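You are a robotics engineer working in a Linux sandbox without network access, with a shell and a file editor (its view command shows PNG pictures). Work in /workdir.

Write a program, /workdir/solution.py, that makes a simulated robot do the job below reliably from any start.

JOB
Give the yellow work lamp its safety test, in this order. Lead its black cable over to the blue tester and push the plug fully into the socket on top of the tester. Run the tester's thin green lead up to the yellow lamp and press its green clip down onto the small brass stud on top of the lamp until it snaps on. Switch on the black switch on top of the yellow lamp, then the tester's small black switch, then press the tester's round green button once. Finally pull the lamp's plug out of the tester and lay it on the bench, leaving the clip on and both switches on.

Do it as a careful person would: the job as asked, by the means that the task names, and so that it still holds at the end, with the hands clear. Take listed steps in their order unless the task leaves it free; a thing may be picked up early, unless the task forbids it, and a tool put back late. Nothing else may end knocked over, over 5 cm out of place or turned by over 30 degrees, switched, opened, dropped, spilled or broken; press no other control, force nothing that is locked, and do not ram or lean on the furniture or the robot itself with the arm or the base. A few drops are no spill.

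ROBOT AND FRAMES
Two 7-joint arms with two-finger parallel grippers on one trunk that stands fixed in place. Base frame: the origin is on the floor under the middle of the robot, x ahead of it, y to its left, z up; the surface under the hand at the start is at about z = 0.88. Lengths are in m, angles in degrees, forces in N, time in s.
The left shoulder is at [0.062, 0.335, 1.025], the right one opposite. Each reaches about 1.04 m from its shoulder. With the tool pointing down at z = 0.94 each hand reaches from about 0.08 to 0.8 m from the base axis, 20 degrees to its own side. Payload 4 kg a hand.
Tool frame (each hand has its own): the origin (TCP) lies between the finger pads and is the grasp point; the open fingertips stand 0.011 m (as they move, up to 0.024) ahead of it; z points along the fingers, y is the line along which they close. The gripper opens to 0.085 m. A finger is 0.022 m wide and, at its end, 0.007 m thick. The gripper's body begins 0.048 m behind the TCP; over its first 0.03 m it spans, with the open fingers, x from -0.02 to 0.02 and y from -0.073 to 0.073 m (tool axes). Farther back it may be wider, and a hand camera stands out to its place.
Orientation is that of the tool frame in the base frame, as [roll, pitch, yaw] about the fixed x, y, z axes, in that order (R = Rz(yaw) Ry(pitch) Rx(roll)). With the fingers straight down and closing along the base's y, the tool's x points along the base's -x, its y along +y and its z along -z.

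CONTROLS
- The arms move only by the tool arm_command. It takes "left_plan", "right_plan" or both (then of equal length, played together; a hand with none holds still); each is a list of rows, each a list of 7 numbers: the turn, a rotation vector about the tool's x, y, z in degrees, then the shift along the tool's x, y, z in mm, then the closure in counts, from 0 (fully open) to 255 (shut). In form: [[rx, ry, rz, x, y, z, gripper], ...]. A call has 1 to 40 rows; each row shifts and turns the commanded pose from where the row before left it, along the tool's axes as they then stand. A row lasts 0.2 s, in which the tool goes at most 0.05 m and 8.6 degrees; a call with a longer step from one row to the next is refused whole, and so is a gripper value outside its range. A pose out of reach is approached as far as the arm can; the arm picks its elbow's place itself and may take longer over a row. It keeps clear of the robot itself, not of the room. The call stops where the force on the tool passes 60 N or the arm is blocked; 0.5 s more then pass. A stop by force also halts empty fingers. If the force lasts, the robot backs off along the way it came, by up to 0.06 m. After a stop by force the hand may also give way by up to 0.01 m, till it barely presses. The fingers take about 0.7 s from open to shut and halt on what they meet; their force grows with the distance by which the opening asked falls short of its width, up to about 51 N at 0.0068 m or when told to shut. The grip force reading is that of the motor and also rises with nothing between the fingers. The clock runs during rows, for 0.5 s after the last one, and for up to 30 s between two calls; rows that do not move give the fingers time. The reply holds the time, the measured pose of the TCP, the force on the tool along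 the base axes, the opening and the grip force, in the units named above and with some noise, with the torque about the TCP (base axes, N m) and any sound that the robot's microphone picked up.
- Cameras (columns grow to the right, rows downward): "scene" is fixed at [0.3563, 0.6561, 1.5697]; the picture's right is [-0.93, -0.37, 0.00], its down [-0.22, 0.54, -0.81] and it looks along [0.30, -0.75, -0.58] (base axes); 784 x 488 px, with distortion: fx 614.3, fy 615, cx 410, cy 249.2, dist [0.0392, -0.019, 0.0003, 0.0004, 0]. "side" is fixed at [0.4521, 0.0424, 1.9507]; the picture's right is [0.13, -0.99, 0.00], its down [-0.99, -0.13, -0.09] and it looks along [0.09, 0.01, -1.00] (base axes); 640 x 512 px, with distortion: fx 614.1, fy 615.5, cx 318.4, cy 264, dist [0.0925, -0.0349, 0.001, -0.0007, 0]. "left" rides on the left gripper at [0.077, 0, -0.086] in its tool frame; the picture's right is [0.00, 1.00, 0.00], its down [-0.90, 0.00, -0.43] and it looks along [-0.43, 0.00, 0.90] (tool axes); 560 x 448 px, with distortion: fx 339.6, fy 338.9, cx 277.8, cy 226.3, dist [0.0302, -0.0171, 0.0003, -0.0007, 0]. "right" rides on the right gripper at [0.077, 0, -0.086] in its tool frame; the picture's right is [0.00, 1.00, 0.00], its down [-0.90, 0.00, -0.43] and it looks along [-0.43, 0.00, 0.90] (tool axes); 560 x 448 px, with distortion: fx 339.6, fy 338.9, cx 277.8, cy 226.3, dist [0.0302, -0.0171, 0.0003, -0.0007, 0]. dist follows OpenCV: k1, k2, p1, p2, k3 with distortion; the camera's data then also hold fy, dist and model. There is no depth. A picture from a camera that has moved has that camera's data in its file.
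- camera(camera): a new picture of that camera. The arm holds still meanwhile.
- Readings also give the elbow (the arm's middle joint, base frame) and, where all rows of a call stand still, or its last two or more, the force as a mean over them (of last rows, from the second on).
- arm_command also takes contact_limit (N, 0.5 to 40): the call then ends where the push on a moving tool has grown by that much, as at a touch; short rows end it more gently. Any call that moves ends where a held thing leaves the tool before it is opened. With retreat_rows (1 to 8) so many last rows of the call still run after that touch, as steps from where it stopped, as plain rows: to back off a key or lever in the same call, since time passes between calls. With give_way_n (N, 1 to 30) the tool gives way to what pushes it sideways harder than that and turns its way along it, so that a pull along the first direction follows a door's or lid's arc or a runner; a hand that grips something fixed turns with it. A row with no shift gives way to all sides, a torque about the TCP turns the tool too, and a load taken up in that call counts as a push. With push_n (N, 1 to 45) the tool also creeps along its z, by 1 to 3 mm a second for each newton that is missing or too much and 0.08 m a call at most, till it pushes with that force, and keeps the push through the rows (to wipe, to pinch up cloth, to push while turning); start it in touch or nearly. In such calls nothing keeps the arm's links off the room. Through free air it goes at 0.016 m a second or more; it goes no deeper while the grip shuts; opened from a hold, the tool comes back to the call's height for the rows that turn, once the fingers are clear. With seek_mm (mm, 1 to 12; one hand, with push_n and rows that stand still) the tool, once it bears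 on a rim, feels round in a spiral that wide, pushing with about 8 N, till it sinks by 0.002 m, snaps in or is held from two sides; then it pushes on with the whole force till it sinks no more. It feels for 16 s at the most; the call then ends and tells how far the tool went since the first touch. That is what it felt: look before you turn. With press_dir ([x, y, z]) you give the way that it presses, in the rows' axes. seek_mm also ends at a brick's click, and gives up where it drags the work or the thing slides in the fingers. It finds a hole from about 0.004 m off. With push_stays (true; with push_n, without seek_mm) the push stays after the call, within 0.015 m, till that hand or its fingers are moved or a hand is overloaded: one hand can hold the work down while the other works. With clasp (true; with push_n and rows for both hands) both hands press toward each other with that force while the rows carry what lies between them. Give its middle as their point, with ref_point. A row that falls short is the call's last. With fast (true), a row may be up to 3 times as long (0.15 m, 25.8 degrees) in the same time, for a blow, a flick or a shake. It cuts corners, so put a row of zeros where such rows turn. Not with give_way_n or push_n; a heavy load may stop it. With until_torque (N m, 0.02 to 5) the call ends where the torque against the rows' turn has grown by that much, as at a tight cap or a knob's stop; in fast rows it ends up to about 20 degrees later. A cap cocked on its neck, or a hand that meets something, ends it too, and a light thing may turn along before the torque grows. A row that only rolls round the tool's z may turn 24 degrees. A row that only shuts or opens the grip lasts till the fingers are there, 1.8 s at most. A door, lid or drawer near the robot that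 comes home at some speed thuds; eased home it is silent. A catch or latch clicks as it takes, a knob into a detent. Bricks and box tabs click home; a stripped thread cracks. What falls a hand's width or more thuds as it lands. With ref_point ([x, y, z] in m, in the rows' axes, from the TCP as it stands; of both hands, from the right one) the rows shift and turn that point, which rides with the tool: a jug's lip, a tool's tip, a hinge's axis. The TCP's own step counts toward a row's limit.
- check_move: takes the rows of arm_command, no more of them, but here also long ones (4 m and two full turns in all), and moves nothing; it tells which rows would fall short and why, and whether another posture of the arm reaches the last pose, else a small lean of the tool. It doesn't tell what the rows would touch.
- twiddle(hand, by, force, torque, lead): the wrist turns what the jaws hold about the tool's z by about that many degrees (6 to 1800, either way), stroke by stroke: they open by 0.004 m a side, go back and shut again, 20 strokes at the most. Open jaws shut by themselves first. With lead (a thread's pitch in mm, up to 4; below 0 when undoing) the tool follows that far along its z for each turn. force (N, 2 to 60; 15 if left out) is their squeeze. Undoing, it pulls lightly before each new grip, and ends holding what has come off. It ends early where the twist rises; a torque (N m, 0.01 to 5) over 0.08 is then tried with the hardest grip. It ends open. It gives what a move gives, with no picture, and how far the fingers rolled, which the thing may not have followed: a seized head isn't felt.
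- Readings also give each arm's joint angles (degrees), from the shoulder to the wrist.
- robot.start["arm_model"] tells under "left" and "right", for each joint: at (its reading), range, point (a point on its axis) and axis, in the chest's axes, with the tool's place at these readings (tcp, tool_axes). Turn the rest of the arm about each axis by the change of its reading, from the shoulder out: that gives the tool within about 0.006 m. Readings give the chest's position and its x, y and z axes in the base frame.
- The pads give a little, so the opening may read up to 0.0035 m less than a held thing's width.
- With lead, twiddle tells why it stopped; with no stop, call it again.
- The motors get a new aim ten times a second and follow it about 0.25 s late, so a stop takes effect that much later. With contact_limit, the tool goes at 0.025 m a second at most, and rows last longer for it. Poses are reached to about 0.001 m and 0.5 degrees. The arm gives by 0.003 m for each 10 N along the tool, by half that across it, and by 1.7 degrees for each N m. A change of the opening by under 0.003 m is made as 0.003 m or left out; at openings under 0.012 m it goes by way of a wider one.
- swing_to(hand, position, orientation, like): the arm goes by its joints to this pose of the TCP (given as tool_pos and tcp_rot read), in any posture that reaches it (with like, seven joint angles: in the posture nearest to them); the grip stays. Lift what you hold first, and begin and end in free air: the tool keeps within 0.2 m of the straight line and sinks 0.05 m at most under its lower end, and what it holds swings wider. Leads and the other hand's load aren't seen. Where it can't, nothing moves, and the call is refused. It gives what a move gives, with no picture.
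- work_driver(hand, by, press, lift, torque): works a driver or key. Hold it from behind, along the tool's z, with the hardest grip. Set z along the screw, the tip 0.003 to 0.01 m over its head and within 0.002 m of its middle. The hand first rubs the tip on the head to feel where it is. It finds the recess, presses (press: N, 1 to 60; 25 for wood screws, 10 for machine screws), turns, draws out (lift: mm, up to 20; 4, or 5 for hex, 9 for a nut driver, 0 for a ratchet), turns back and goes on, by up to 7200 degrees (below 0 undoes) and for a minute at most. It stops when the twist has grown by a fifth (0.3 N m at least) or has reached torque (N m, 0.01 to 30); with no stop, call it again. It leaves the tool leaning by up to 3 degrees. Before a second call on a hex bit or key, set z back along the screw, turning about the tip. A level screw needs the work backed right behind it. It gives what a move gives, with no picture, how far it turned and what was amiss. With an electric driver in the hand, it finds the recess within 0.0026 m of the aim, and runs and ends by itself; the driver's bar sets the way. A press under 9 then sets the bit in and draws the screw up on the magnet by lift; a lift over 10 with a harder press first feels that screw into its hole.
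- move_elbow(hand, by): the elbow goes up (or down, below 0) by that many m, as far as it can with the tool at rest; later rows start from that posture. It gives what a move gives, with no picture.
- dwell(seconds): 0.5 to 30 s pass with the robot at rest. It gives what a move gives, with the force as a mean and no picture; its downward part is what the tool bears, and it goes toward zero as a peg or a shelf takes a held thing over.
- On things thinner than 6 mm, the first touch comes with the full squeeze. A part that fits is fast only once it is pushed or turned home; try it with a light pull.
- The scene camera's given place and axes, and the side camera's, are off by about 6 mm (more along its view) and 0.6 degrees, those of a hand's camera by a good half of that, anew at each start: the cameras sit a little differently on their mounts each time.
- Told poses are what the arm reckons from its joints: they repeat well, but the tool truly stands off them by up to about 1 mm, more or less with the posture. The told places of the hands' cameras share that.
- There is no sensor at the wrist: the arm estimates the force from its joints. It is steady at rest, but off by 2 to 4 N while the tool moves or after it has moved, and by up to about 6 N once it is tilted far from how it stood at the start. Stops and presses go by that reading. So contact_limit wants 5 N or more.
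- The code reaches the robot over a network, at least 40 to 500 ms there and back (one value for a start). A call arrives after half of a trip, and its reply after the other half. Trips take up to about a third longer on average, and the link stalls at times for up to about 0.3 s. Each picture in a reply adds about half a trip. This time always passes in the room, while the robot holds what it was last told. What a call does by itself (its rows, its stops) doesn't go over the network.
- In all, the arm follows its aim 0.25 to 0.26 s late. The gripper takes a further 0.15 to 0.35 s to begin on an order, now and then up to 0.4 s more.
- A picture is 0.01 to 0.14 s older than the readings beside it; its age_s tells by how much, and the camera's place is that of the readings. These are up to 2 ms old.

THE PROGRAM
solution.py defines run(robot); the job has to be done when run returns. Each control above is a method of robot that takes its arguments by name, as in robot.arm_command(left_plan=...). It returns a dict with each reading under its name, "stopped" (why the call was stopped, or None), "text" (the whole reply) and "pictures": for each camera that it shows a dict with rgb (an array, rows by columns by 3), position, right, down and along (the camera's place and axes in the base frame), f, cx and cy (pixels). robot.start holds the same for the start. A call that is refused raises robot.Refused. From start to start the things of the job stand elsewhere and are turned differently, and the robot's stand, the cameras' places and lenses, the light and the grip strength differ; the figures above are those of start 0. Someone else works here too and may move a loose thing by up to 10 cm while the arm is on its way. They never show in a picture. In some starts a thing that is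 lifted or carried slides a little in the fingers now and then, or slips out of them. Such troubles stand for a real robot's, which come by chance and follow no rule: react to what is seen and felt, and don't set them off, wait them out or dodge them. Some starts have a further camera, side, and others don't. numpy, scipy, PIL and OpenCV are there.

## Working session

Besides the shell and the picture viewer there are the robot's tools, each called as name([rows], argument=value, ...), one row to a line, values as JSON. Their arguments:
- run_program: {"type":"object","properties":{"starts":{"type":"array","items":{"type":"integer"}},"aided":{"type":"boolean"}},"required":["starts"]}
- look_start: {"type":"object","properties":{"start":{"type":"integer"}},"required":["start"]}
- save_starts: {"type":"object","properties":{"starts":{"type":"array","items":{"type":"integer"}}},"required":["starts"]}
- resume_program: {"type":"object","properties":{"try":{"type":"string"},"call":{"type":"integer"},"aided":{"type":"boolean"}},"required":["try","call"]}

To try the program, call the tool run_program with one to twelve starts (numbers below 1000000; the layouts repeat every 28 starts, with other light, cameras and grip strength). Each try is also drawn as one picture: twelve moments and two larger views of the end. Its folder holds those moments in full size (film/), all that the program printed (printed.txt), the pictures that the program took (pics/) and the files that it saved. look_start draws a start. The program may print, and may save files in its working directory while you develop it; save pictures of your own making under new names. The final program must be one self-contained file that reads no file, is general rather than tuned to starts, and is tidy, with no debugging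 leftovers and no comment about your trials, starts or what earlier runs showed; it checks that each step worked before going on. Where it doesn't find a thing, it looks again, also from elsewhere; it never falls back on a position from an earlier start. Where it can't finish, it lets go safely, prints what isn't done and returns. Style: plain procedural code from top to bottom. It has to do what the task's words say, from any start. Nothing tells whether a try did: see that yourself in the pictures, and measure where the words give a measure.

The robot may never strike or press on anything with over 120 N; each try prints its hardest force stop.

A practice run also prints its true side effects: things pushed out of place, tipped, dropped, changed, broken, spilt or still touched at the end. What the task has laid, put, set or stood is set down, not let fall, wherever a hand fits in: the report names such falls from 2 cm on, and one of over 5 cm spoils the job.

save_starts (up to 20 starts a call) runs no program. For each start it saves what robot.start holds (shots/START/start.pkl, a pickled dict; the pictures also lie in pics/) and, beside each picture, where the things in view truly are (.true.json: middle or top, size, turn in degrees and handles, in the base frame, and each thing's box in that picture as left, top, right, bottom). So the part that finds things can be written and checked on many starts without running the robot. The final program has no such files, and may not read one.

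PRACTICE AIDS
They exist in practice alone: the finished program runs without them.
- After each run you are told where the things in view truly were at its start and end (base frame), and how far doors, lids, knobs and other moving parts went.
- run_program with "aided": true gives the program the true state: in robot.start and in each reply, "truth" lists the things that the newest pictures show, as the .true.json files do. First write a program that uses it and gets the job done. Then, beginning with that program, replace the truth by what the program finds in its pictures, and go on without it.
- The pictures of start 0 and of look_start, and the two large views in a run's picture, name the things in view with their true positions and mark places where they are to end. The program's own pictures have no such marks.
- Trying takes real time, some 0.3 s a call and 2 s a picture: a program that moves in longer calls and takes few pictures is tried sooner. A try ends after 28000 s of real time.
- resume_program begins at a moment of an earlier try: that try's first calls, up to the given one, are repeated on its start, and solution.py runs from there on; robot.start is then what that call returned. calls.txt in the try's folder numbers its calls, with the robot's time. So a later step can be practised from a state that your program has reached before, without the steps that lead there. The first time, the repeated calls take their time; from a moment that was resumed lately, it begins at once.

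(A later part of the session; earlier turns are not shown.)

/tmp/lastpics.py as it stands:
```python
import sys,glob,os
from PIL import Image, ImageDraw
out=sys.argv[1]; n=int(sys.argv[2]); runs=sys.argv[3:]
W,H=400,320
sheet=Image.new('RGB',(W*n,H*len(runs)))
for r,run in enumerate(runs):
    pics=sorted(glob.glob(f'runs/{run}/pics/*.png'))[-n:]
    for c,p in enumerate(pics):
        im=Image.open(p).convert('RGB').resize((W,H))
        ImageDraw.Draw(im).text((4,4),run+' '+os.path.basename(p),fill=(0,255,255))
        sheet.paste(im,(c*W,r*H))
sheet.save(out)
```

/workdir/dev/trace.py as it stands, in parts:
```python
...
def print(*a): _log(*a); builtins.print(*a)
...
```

View /tmp/c.png

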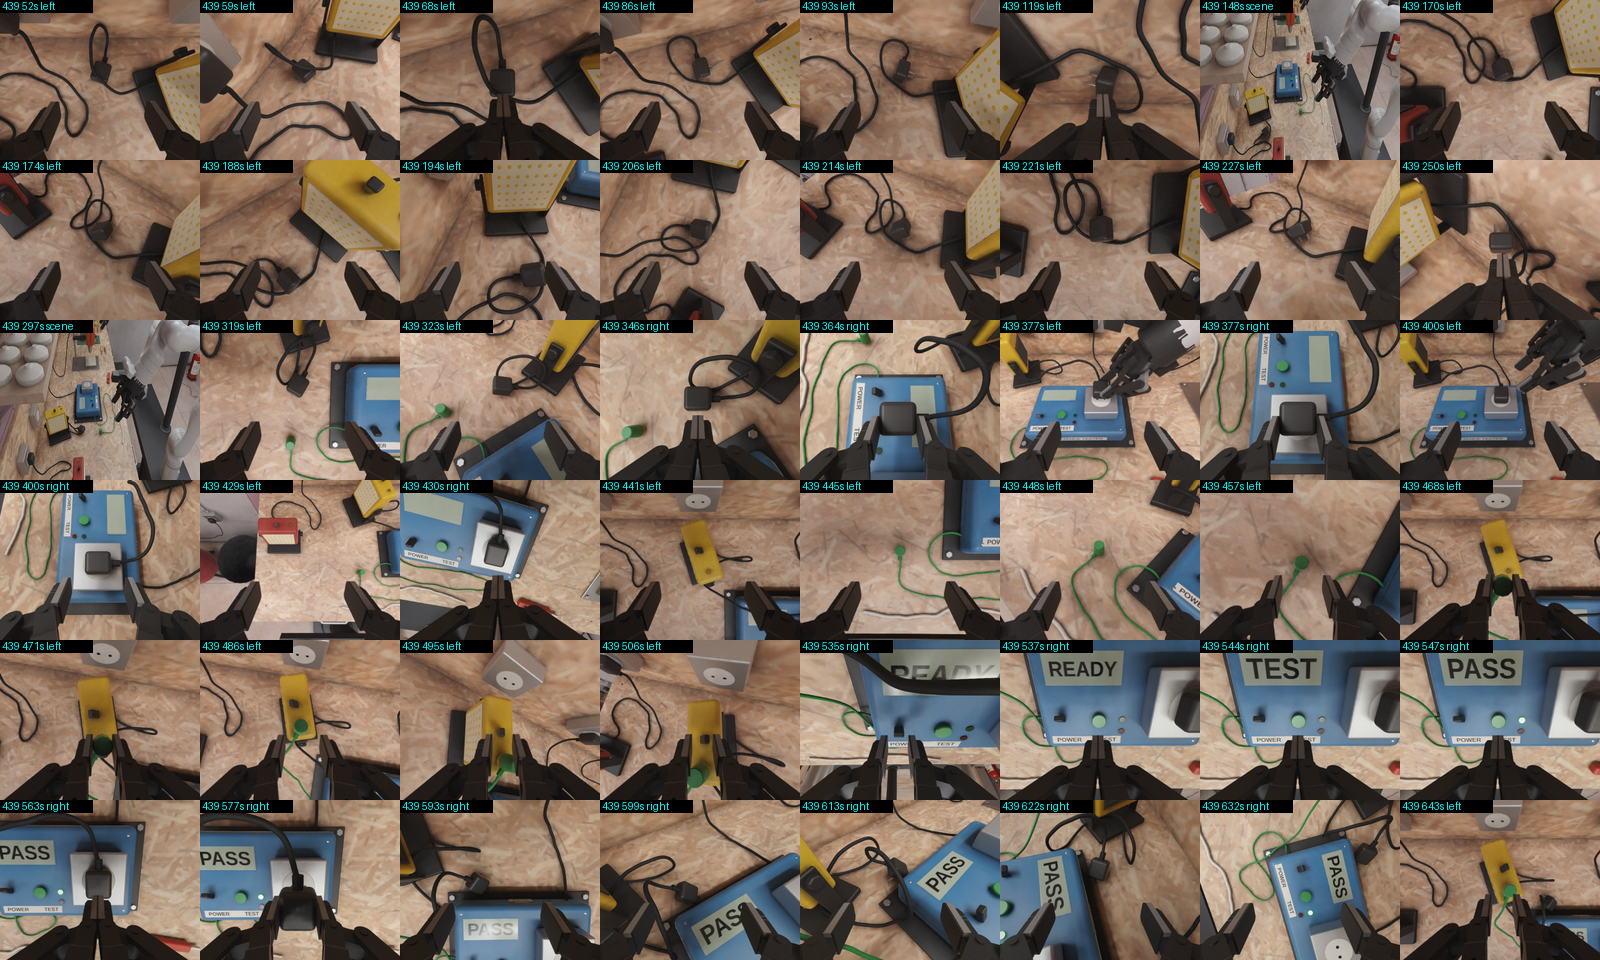

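View /tmp/d.png

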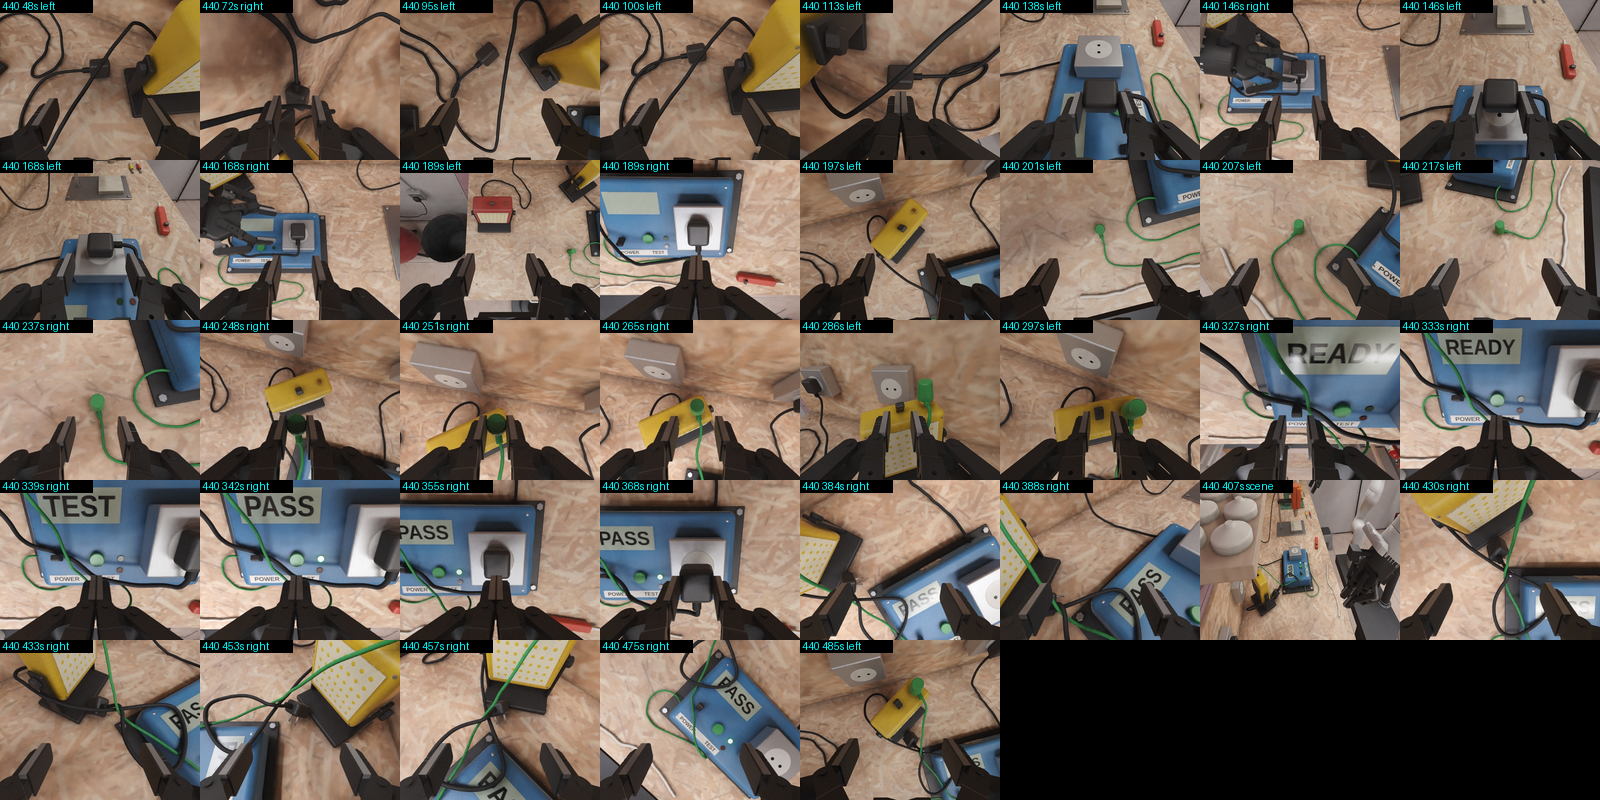

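View /tmp/e.png

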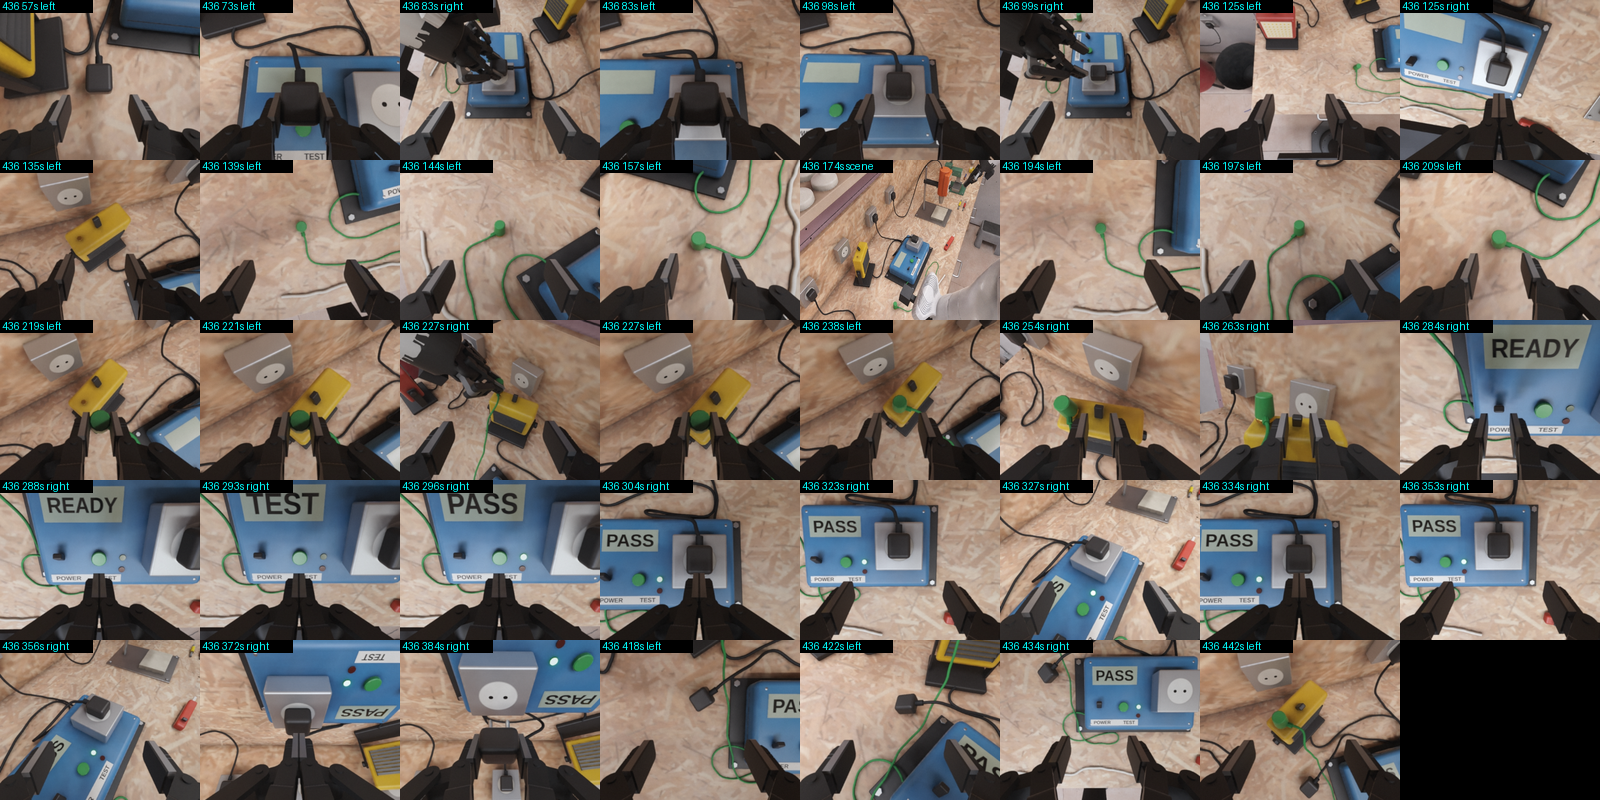

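View /tmp/f.png

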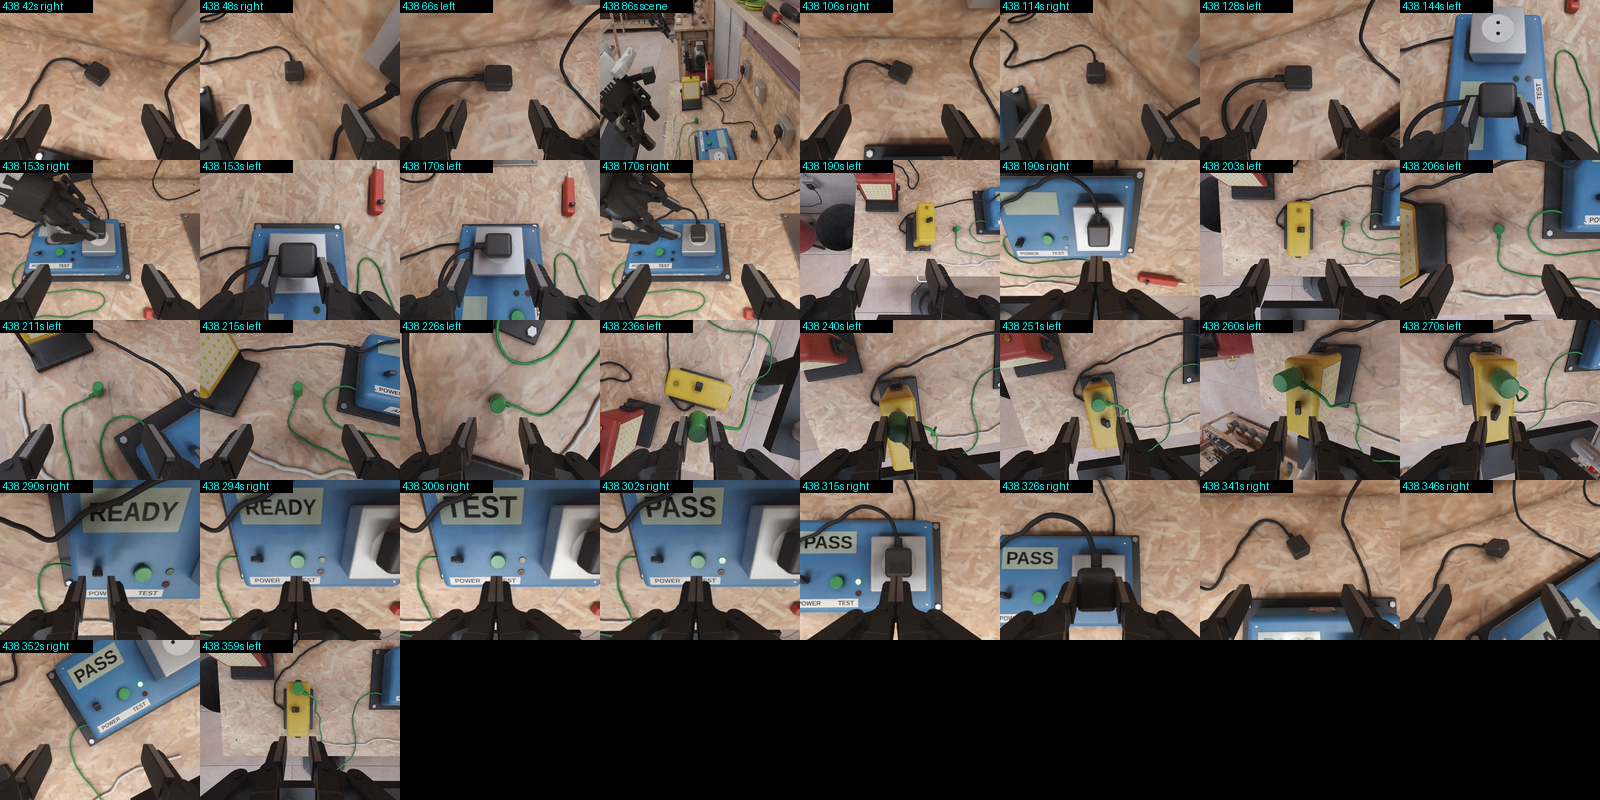

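```bash
cd /workdir; python3 /tmp/lastpics.py /tmp/a.png 4 050_start420 050_start426 050_start430 050_start434 050_start443 050_start445 050_start447; python3 - <<'E'
from PIL import Image
import glob
ps=sorted(glob.glob('/workdir/runs/050_start432/pics/*.png'))[-7:-2]
print(ps)
s=Image.new('RGB',(1680,896))
for i,p in enumerate(ps):
    s.paste(Image.open(p).convert('RGB'),(i%3*560,i//3*448))
s.save('/tmp/b.png')
im=Image.open('/tmp/a.png'); print(im.size); im.resize((im.width*3//5,im.height*3//5),Image.LANCZOS).save('/tmp/a.png')
E
cat dev/parts/70_carry.py
```

```text
['/workdir/runs/050_start432/pics/248_right.png', '/workdir/runs/050_start432/pics/257_right.png', '/workdir/runs/050_start432/pics/260_right.png', '/workdir/runs/050_start432/pics/263_right.png', '/workdir/runs/050_start432/pics/266_right.png']
(1600, 2240)


# ---------------------------------------------------------------- picking up and carrying

# The openings that the jaws read on the plug: its sides, its ends, its neck, and from its top to the tips of its pins.
SIDES, ENDS, NECK, PINS = 0.0363, 0.0402, 0.0102, 0.044

# The same across and along the clip, and on its lead.
BARREL, LENGTH, LEAD = 0.0217, 0.0345, 0.003

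# Grips that are only good for moving a thing to a better place on the bench.
MAKESHIFT = (NECK, PINS, LENGTH, LEAD)

# How much wider than a thing the jaws open.
SPARE = 0.022

# Balls that cover a thing, in its own frame.
BULK = {"plug": np.array([[0, 0, -0.004, 0.028]]), "clip": np.array([[0, 0, -0.004, 0.013], [0, 0, 0.006, 0.013]])}


def grip_pose(middle, around, lean, depth, width):
    """A tool pose from above a thing, closing along its y turned by around; the fingertips pass middle by depth."""
    rotation = turn(UP, around) @ turn((0, 1, 0), -lean) @ np.diag([1.0, -1.0, -1.0])
    return backed(frame(rotation, middle), tip_reach(width) - depth)


def depth_for(lean, room=0.0112):
    """How far leaning fingertips may pass a thing's middle and still keep off what is this far under it."""
    return (room - 0.011 * abs(math.sin(math.radians(lean)))) / math.cos(math.radians(lean))


def last_pose(name):
    """How a thing lies, or how it lay before it was picked up."""
    return known[name] if name in known else known["taken from"]


def grips_on_lying_clip():
    """Grips that close level, across the clip and along it; beside the black cable they are shallow, to miss it."""
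    clip, across, along = last_pose("clip"), [], []
    beside_cable = (np.linalg.norm(known["cable"] - clip[:3, 3], axis=1) < 0.025).any()
    upward, rooms = bearing(clip[2, :3]), (0.0035,) if beside_cable else (0.0085, 0.0065)
    lying = frame(turn(UP, upward) @ turn((0, 1, 0), 90))
    for side, room, slant in itertools.product((-1, 1), rooms, range(-30, 51, 10)):
        around, depth, shallow = upward + 90 + 90 * side, depth_for(slant, room), (0.0085 - room) / 0.002
        middle = (0, 0, min(0.006, 0.008 - slant / 1e4))
        across.append((grip_pose(middle, around, side * (90 - slant), depth, BARREL), shallow + (side < 0)))
        along.append((lying @ grip_pose((0, 0, 0), 90 * side, slant, depth, LENGTH), 6 + shallow + (slant / 30) ** 2))
    return {BARREL: across, LENGTH: along}


def grips_on_lead():
    """Grips on the clip's lead, with the fingertips down to what the clip rests on."""
    clip, lead, grips = last_pose("clip"), known["lead"], []
    for index, back, lean in itertools.product((3, 4, 5), (0, 180), range(-30, 31, 10)):
        spot = (*lead[index, :2], clip[2, 3] - resting_height(clip))
        pose = grip_pose(spot, bearing(lead[index + 1] - lead[index - 1]) + back, lean, depth_for(lean, -0.0005), LEAD)
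        grips.append((inverse(clip) @ pose, 2 * (index + 1) + (lean / 20) ** 2))
    return grips


def grips_on_lying_plug():
    """Grips that close level on the plug's top and on the tips of its pins."""
    plug, grips = last_pose("plug"), []
    middle = plug[:3, 3] - 0.008 * level(bearing(plug[:3, 2]))
    for side, askew, lean in itertools.product((-90, 90), (0, -20, 20), range(-60, 61, 10)):
        pose = grip_pose(middle, bearing(plug[:3, 2]) + side + askew, lean, depth_for(lean, 0.012), PINS)
        grips.append((inverse(plug) @ pose, 7 + (lean / 40) ** 2 + abs(askew) / 5))
    return grips


def resting_height(clip):
    """How high the middle of the clip is over what it stands or lies on."""
    return 0.017 if clip[2, 2] > 0.5 else 0.011


def grips_for(name):
    """For each width that a thing may be held by: tool poses in its own frame, each with a cost."""
    leans = range(-70, 71, 10)
    if name == "clip" and last_pose(name)[2, 2] < 0.5:
        return {**grips_on_lying_clip(), LEAD: grips_on_lead()}
    if name == "clip":
        return {BARREL: [(grip_pose((0, 0, 0.006), around, lean, depth_for(lean), BARREL), ((lean - 15) / 50) ** 2)
                         for around in range(0, 360, 20) for lean in leans], LEAD: grips_on_lead()}
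    grips = {SIDES: [(grip_pose((0, along, 0), around, lean, depth_for(lean), SIDES),
                      ((lean - 15) / 50) ** 2 + 150 * abs(along))
                     for along in (0, -0.011, 0.009) for around in (90, 270) for lean in leans],
             ENDS: [(grip_pose((0, 0, 0), around, side * lean, -0.0075, ENDS), 4 + (lean / 60) ** 2)
                    for around in (0, 180) for side in (-1, 1) for lean in range(40, 141, 10)]}
    if not plug_in_socket():
        necks = [frame(turn((0, 1, 0), roll), (0, -0.035, 0.001)) for roll in range(0, 360, 15)]
        grips[NECK] = [(neck @ grip_pose((0, 0, 0), around, side * lean, 0.006, NECK), 6 + (lean / 40) ** 2)
                       for neck in necks for around, side in ((90, 1), (270, -1)) for lean in (0, 20, 40)]
    if abs(last_pose(name)[2, 2]) < 0.6:
        grips[PINS] = grips_on_lying_plug()
    return grips


def load_of(name, hold):
    return np.c_[placed(hold, BULK[name][:, :3]), BULK[name][:, 3]]


def cost_of_working(hand, name, poses, width):
    """A cost for gripping or letting go at these tool poses; off the bench, that goes with a hard push or pull."""
    at_work, drawn_back = (awkwardness(hand, tools, width, None, (name, "other arm"))
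                           for tools in (shifted(poses, 0.002 * UP), backed(poses, 0.055)))
    return 0.7 * at_work + 0.5 * drawn_back + effort(hand, poses) * (poses[:, 2, 3] > BENCH_Z + 0.1)


def cost_of_placing(hand, name, goals, grips, width):
    """A cost for each of the goals, which are poses of the thing with their own costs, and each of the grips."""
    places = np.array([goal @ grips for goal, _ in goals])
    costs = cost_of_working(hand, name, places.reshape(-1, 4, 4), width + SPARE / 2).reshape(len(goals), -1)
    return costs + [[cost] for _, cost in goals]


def turned_from(start, goals):
    """The goals, dearer by the turn from start, which twists the thing's cable."""
    return [(goal, cost + (turn_between(goal, start) / 120) ** 2) for goal, cost in goals]


def wrist_heading(hand, poses):
    """How tool poses are turned about the upright, counted the way round that the wrist's range allows."""
    arm = bearing(backed(poses, WRIST_TO_TCP)[..., :3, 3] - shoulder(hand))
    heading = np.degrees(np.arctan2(poses[..., 1, 0] + poses[..., 0, 1], poses[..., 0, 0] - poses[..., 1, 1]))
    return arm + wrapped(heading - arm)


def sweep_round_lamp(start, goal):
    """The angle by which the plug goes round the lamp from start to goal, the way that winds the cable less round it.

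    Between the lamp and the wall there has to be room for the hand.
    """
    lamp = known["lamp"]
    back, first, last = (bearing(way) for way in (lamp[:3, 1], (start - lamp)[:3, 3], (goal - lamp)[:3, 3]))
    wound, short = wrapped(first - back), wrapped(last - first)

    def cost(sweep):
        cramped = room_at(lamp[:3, 3] + 0.11 * level(first + sweep / 2), boxes_of("wall")) < 0.1
        return abs(wound + sweep) + abs(sweep) + 1000 * cramped

    return short if abs(short) < 110 else min(short, short - math.copysign(360, short), key=cost)


def cost_of_coiling(hand, name, goals, grips):
    """For each of the goals and grips, a cost for a coil of cable round the plug, which tends to get under it."""
    if name != "plug":
        return 0.0
    start, ends = last_pose(name), np.array([goal for goal, _ in goals])
    spins = wrist_heading(hand, ends[:, None] @ grips) - wrist_heading(hand, start @ grips)
    windings = known["winding"] + np.array([[sweep_round_lamp(start, end)] for end in ends]) - spins
    return (np.maximum(np.abs(windings) - 130, 0) / 37) ** 2 + (np.maximum(np.abs(spins) - 180, 0) / 60) ** 2


def cable_in_jaws(pose, width):
    """A cost for the cable that the fingers would meet on their way to this pose, and more if it runs across them."""
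    x, y, z = placed(inverse(pose), known["cable"]).T
    near = (np.abs(x) < 0.025) & (np.abs(y) < width / 2 + 0.009) & (z > -0.1) & (z < 0.026)
    if near.sum() < 5:
        return 0.0
    course = np.linalg.eigh(np.cov(x[near], y[near]))[1][:, -1]
    return math.sqrt(np.clip((0.016 - np.abs(x[near])) / 0.008, 0, 1).sum()) * (0.3 + course[0] ** 2)


def cost_of_picking(hand, name, poses, width):
    """A cost for gripping a thing at these tool poses; the socket takes a pull that needs the wrist near the body."""
    costs = cost_of_working(hand, name, poses, width + SPARE)
    for index in np.flatnonzero(np.isfinite(costs)):
        costs[index] += cable_in_jaws(poses[index], width + SPARE)
    for tried_hand, tried in known["tried"]:
        alike = (distance_between(poses, tried) < 0.02) * np.clip(1.5 - turn_between(poses, tried) / 22, 0, 2)
        costs += alike * (2.5 if tried_hand == hand else 0.5)
    if name == "plug" and plug_in_socket():
        wrists = backed(poses, WRIST_TO_TCP)[:, :2, 3]
        costs += ((np.linalg.norm(wrists - shoulder(hand)[:2], axis=1) - 0.44) / 0.04) ** 2
    return costs


def plan_carry(name, goals):
    """Ways to take a thing to one of the goals or else to a better place on the bench, the best first.

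    Each is a hand, the tool's pose in the thing's frame and the width held.
    """
    plans, halts = [], stopovers(name, goals)
    for hand, (width, choices) in itertools.product(HANDS, grips_for(name).items()):
        grips = np.array([grip for grip, _ in choices])
        costs = cost_of_picking(hand, name, known[name] @ grips, width) + [cost for _, cost in choices]
        usable, onward = np.argsort(costs)[:np.isfinite(costs).sum()], np.full(len(grips), np.inf)
        for ends, some in (([] if width in MAKESHIFT else goals, usable[:150]), (halts, usable[:16])):
            if ends and len(some):
                placing = cost_of_placing(hand, name, turned_from(known[name], ends), grips[some], width)
                placing += cost_of_coiling(hand, name, ends, grips[some])
                onward[some] = np.minimum(onward[some], placing.min(axis=0))
        plans += [(cost, hand, grip, width) for cost, grip in zip(costs + onward, grips) if np.isfinite(cost)]
    return [plan[1:] for plan in sorted(plans, key=lambda plan: plan[0])]


def best_goal(hand, name, goals):
    """The goal that suits the way in which the hand holds the thing, or None."""
    grip = inverse(known["hold"])[None]
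    costs = cost_of_placing(hand, name, turned_from(held_pose(hand), goals), grip, known["grip width"])
    costs += cost_of_coiling(hand, name, goals, grip)
    return goals[np.argmin(costs)][0] if np.isfinite(costs.min()) else None


def cost_of_going_on(name, poses, goals):
    """For each of these poses on the bench, a cost for the best way to take the thing from there to a goal."""
    best = np.full(len(poses), 80.0)
    for hand, (width, choices) in itertools.product(HANDS, grips_for(name).items()):
        if width not in MAKESHIFT:
            grips = np.array([grip for grip, _ in choices])
            costs = cost_of_placing(hand, name, goals, grips, width).min(axis=0) + [cost for _, cost in choices]
            for index in np.argsort(costs)[:min(14, np.isfinite(costs).sum())]:
                best = np.minimum(best, costs[index] + cost_of_working(hand, name, poses @ grips[index], width + SPARE))
    return best


def bench_goals(name, onward):
    """Poses on free parts of the bench round the tester, each with a cost that includes the way to any onward goals.

    The plug stands on its pins or lies on its side, best between tester and wall. The clip stands or lies as it did,
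    on the robot's side, where its lead does not cross the black cable.
    """
    if name == "plug":
        stances = [(turn((0, 1, 0), roll), PLUG_HALF[0], 0 if onward else 8) for roll in (-90, 90)]
        stances.append((np.eye(3), 0.031, 0))
        spots = [(x, y, 8 * math.hypot(x - 0.16, y - 0.15) + 25 * max(0, -x))
                 for x in (-0.16, -0.05, 0.04, 0.15, 0.2) for y in (0.11, 0.17, 0.23, 0.29)]
    else:
        stances = [(last_pose(name)[:3, :3], resting_height(last_pose(name)), 0)]
        spots = [(x, y, 15 * math.hypot(x + 0.13, y - 0.3))
                 for x in (-0.17, -0.13, -0.08) for y in (0.1, 0.18, 0.27, 0.32, 0.38)]
    poses, costs = [], []
    for (x, y, spot_cost), (stance, height, cost) in itertools.product(spots, stances):
        spot = placed(known["tester"], (x, y, height))
        room = room_at(spot, obstacles(("bench", name)))
        cost += spot_cost + 20 * max(0, 0.08 - room)
        for yaw in range(0, 360, 45) if room > 0.045 else ():
            poses.append(frame(turn(UP, yaw) @ stance, spot))
            costs.append(cost + (name == "plug") * (wrapped(yaw - 135) / 120) ** 2)
    if onward and poses:
        costs = costs + 0.4 * cost_of_going_on(name, np.array(poses), onward)
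    return list(zip(poses, costs))


def stopovers(name, goals):
    """The poses on the bench, dearer by the new grip that they take, and the more so the more there have been."""
    surcharge = (20 if name == "plug" else 35) + 5 * known["laid down"].count(name)
    return [(pose, cost + surcharge) for pose, cost in bench_goals(name, goals)]


def holds(hand):
    """Whether the jaws are shut on the thing last gripped."""
    return known["holder"] == hand and opening(hand) > 0.6 * known["grip width"]


def let_go(hand, width):
    """Opens the fingers and draws them back."""
    known["holder"] = None
    set_fingers(hand, width)
    forget_strain(hand)
    move(hand, backed(aim(hand), 0.02), shifted(backed(aim(hand), 0.045), 0.015 * UP), pace=0.015)


def spread_cable(hand, name, pose, width):
    """Opens shut fingers just short of the thing, which pushes strands of cable out of their way to this pose."""
    tips = np.array([(x, y, tip_reach(0)) for x in np.linspace(-0.011, 0.011, 7) for y in (-0.007, 0.007)])
    stops = [backed(pose, back) for back in np.arange(0.055, 0.0, -0.001)]
    free = list(itertools.takewhile(lambda stop: room_at(placed(stop, tips), boxes_of(name)).min() > 0.001, stops))
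    if free:
        move(hand, free[-1], pace=0.005, contact_limit=6)
    set_fingers(hand, width + SPARE)


def close_on(hand, name, grip, width):
    """From just above the thing, places it once more and grips it; tells whether it is held well enough.

    With the cable caught too, the grip is not firm; that will do to move a plug out of a place where grips failed.
    """
    view, in_socket = take_picture(hand), name == "plug" and plug_in_socket()
    if width != LEAD and not (in_socket and socket_is_filled([view])):
        pose, share = fit([view], SHAPES[name], known[name], (0.002, 0.002, 0.001, 1, 1, 2), (14, 8, 5, 3, 2))
        if share < 0.3:
            return False
        sunk = BENCH_Z + resting_height(pose) - pose[2, 3] if name == "clip" else 0.0
        known[name] = shifted(pose, max(sunk, 0.0) * UP)
    pose, way = known[name] @ grip, [backed(known[name] @ grip, 0.035)]
    if opening(hand) < width:
        spread_cable(hand, name, pose, width)
        way = []
    if not move(hand, *way, pose, pace=0.005, contact_limit=12) or off_aim(hand, 0.003):
        let_go(hand, width + SPARE)
        return False
    set_fingers(hand, 0)
    excess = opening(hand) - width
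    fits = abs(excess) < (0.0017 if name == "plug" else 0.0021)
    may_be_loose = width in (NECK, PINS) or name == "plug" and not in_socket and known["tried"]
    if not (fits or may_be_loose and -0.004 < excess < 0.012):
        let_go(hand, width + SPARE)
        return False
    firm = fits and width not in MAKESHIFT
    known.update({"holder": hand, "hold": inverse(grip), "held": name, "firm": firm, "grip width": opening(hand)})
    known["taken from"] = known.pop(name)
    return True


def nudge(name):
    """Pushes a thing that lies too awkwardly for any grip toward more room, with shut fingertips."""
    middle = np.r_[known[name][:2, 3], max(known[name][2, 3] - 0.008, BENCH_Z + 0.012)]
    hand, strokes, costs = nearer_hand(middle), [], []
    for way, heading, tilt in itertools.product(range(0, 360, 30), range(-90, 91, 30), (0, 20, 40)):
        touch = backed(tool_pose(middle, heading, tilt), tip_reach(0))
        strokes.append([shifted(touch, along * level(way)) for along in (-0.045, 0.0, 0.04)])
        room = room_at(middle + 0.07 * level(way), obstacles(("bench", name)))
        costs.append(100 * max(0, 0.1 - room) + level(way)[0] + known["random"].uniform())
    park(other_hand(hand))
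    for poses, leave_out in zip(np.swapaxes(strokes, 0, 1), ((), (name,), (name,))):
        costs = costs + awkwardness(hand, poses, 0.0, None, leave_out) / 3
    stroke = strokes[np.argmin(costs)]
    want_fingers(hand, 0)
    if np.isfinite(costs.min()) and travel(hand, backed(stroke[0], 0.05)):
        move(hand, *stroke, pace=0.005, contact_limit=10)
        move(hand, backed(aim(hand), 0.05), pace=0.015)


def take_hold(name, goals):
    """Grips the plug or the clip, fit for one of the goals or else for the bench; gives the hand, or None."""
    in_socket, plans = name == "plug" and plug_in_socket(), plan_carry(name, goals)
    if not plans and not in_socket:
        nudge(name)
    for hand, grip, width in plans[:4]:
        pose = known[name] @ grip
        comes_shut = width not in (NECK, LEAD) and (in_socket or cable_in_jaws(pose, width + SPARE) > 0)
        want_fingers(hand, 0 if comes_shut else width + SPARE)
        if distance_between(aim(other_hand(hand)), pose) < 0.35:
            park(other_hand(hand))
        arrived = travel(hand, backed(pose, 0.055))
        if arrived and in_socket:
            swing_elbow_in(hand)
        if arrived and close_on(hand, name, grip, width):
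            return hand
        known["tried"].append((hand, pose))
        if arrived:
            break
    return None


def lift(hand):
    """Lifts what was just gripped back the way the fingers came; tells whether it came along."""
    out = shifted(backed(aim(hand), 0.03), 0.004 * UP)
    return move(hand, out, shifted(out, 0.02 * UP), pace=0.012) and holds(hand)


def check_hold(hand, name, views):
    """Measures how the thing sits in the fingers, from views of this very moment; tells whether it has stayed put.

    It can only slide along the pads.
    """
    colour, parts, floor = SHAPES[name]
    shape, tool = (colour, [placed(known["hold"], part) for part in parts], floor), measured(hand)
    pose, share = fit(views, shape, tool, (0.001, 0.0003, 0.001, 0.3, 1.5, 0.3), (10, 6, 3, 2))
    slid, slid_share = fit(views, shape, tool, (0.004, 0.0005, 0.004, 0.5, 4, 0.5), (30, 20, 12, 6, 3, 2))
    has_slid = slid_share > share + 0.15
    if max(share, slid_share) > 0.3:
        known["hold"] = inverse(tool) @ (slid if has_slid else pose) @ known["hold"]
    return share > 0.3 and not has_slid


def check_hold_from_aside(hand, name):
    """Measures how the thing sits in the fingers with the help of the other hand's camera."""
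    closing = measured(hand)[:3, 1]
    side = look_at(other_hand(hand), held_pose(hand)[:3, 3], 0.24, lambda ways: 4 * (1 - np.abs(ways @ closing)))
    check_hold(hand, name, [view for view in (take_picture(hand), side) if view])


def held_pose(hand):
    return measured(hand) @ known["hold"]


def carry(hand, name, goal):
    """Takes the held thing to a pose, keeping it low; tells whether it is there and still held."""
    def height(route):
        return 3 * max(0, route[:, 2, 3].max() - max(route[-1, 2, 3], aim(hand)[2, 3]))

    tool, load = goal @ inverse(known["hold"]), load_of(name, known["hold"])
    return travel(hand, tool, load, pace=0.025, extra_cost=height) and holds(hand)


def carry_over(hand, name, goals):
    """Takes the held thing just over the best of the goals that there is a way to; gives that goal, or None."""
    for _ in range(4):
        goal = best_goal(hand, name, goals) if goals and holds(hand) else None
        if goal is None or carry(hand, name, shifted(goal, 0.02 * UP)):
            return goal
        goals = [(pose, cost) for pose, cost in goals
                 if distance_between(pose, goal) > 0.01 or turn_between(pose, goal) > 50]
    return None


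def lead_round_lamp(hand, goal):
    """Where the lamp is in the way, takes the plug low past it."""
    lamp, here = known["lamp"], held_pose(hand)
    start, sweep = bearing((here - lamp)[:3, 3]), sweep_round_lamp(here, goal)
    if abs(sweep) >= 110:
        halfway = np.array([frame(pose[:3, :3], lamp[:3, 3] + reach * level(start + sweep / 2) + rise * UP)
                            for pose in between(here, goal, (0, 0.25, 0.5, 0.75, 1))
                            for reach in (0.11, 0.14, 0.17) for rise in (0.09, 0.13)])
        costs = awkwardness(hand, halfway @ inverse(known["hold"]), opening(hand), load_of("plug", known["hold"]))
        costs += 5 * halfway[:, 2, 3] + turn_between(halfway, here) / 200
        if np.isfinite(costs.min()):
            carry(hand, "plug", halfway[np.argmin(costs)])


def lay_down(hand, name, onward=()):
    """Sets the held thing down on the bench, handy for any onward goals, or failing that right below, and lets go."""
    if holds(hand):
        carry_over(hand, name, bench_goals(name, onward))
    if holds(hand):
        move(hand, shifted(aim(hand), (BENCH_Z + 0.005 - held_pose(hand)[2, 3]) * UP), pace=0.003, contact_limit=6)
    if holds(hand):
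        known[name] = held_pose(hand)
        known["laid down"].append(name)
    let_go(hand, known["grip width"] + SPARE)
    travel(hand, shifted(backed(aim(hand), 0.03), 0.03 * UP), pace=0.02)


def put_away(hand, name, goals):
    """After a try that failed: lays down what is still held, handy for the next try, and looks over the bench anew."""
    lay_down(hand, name, goals)
    survey()
```

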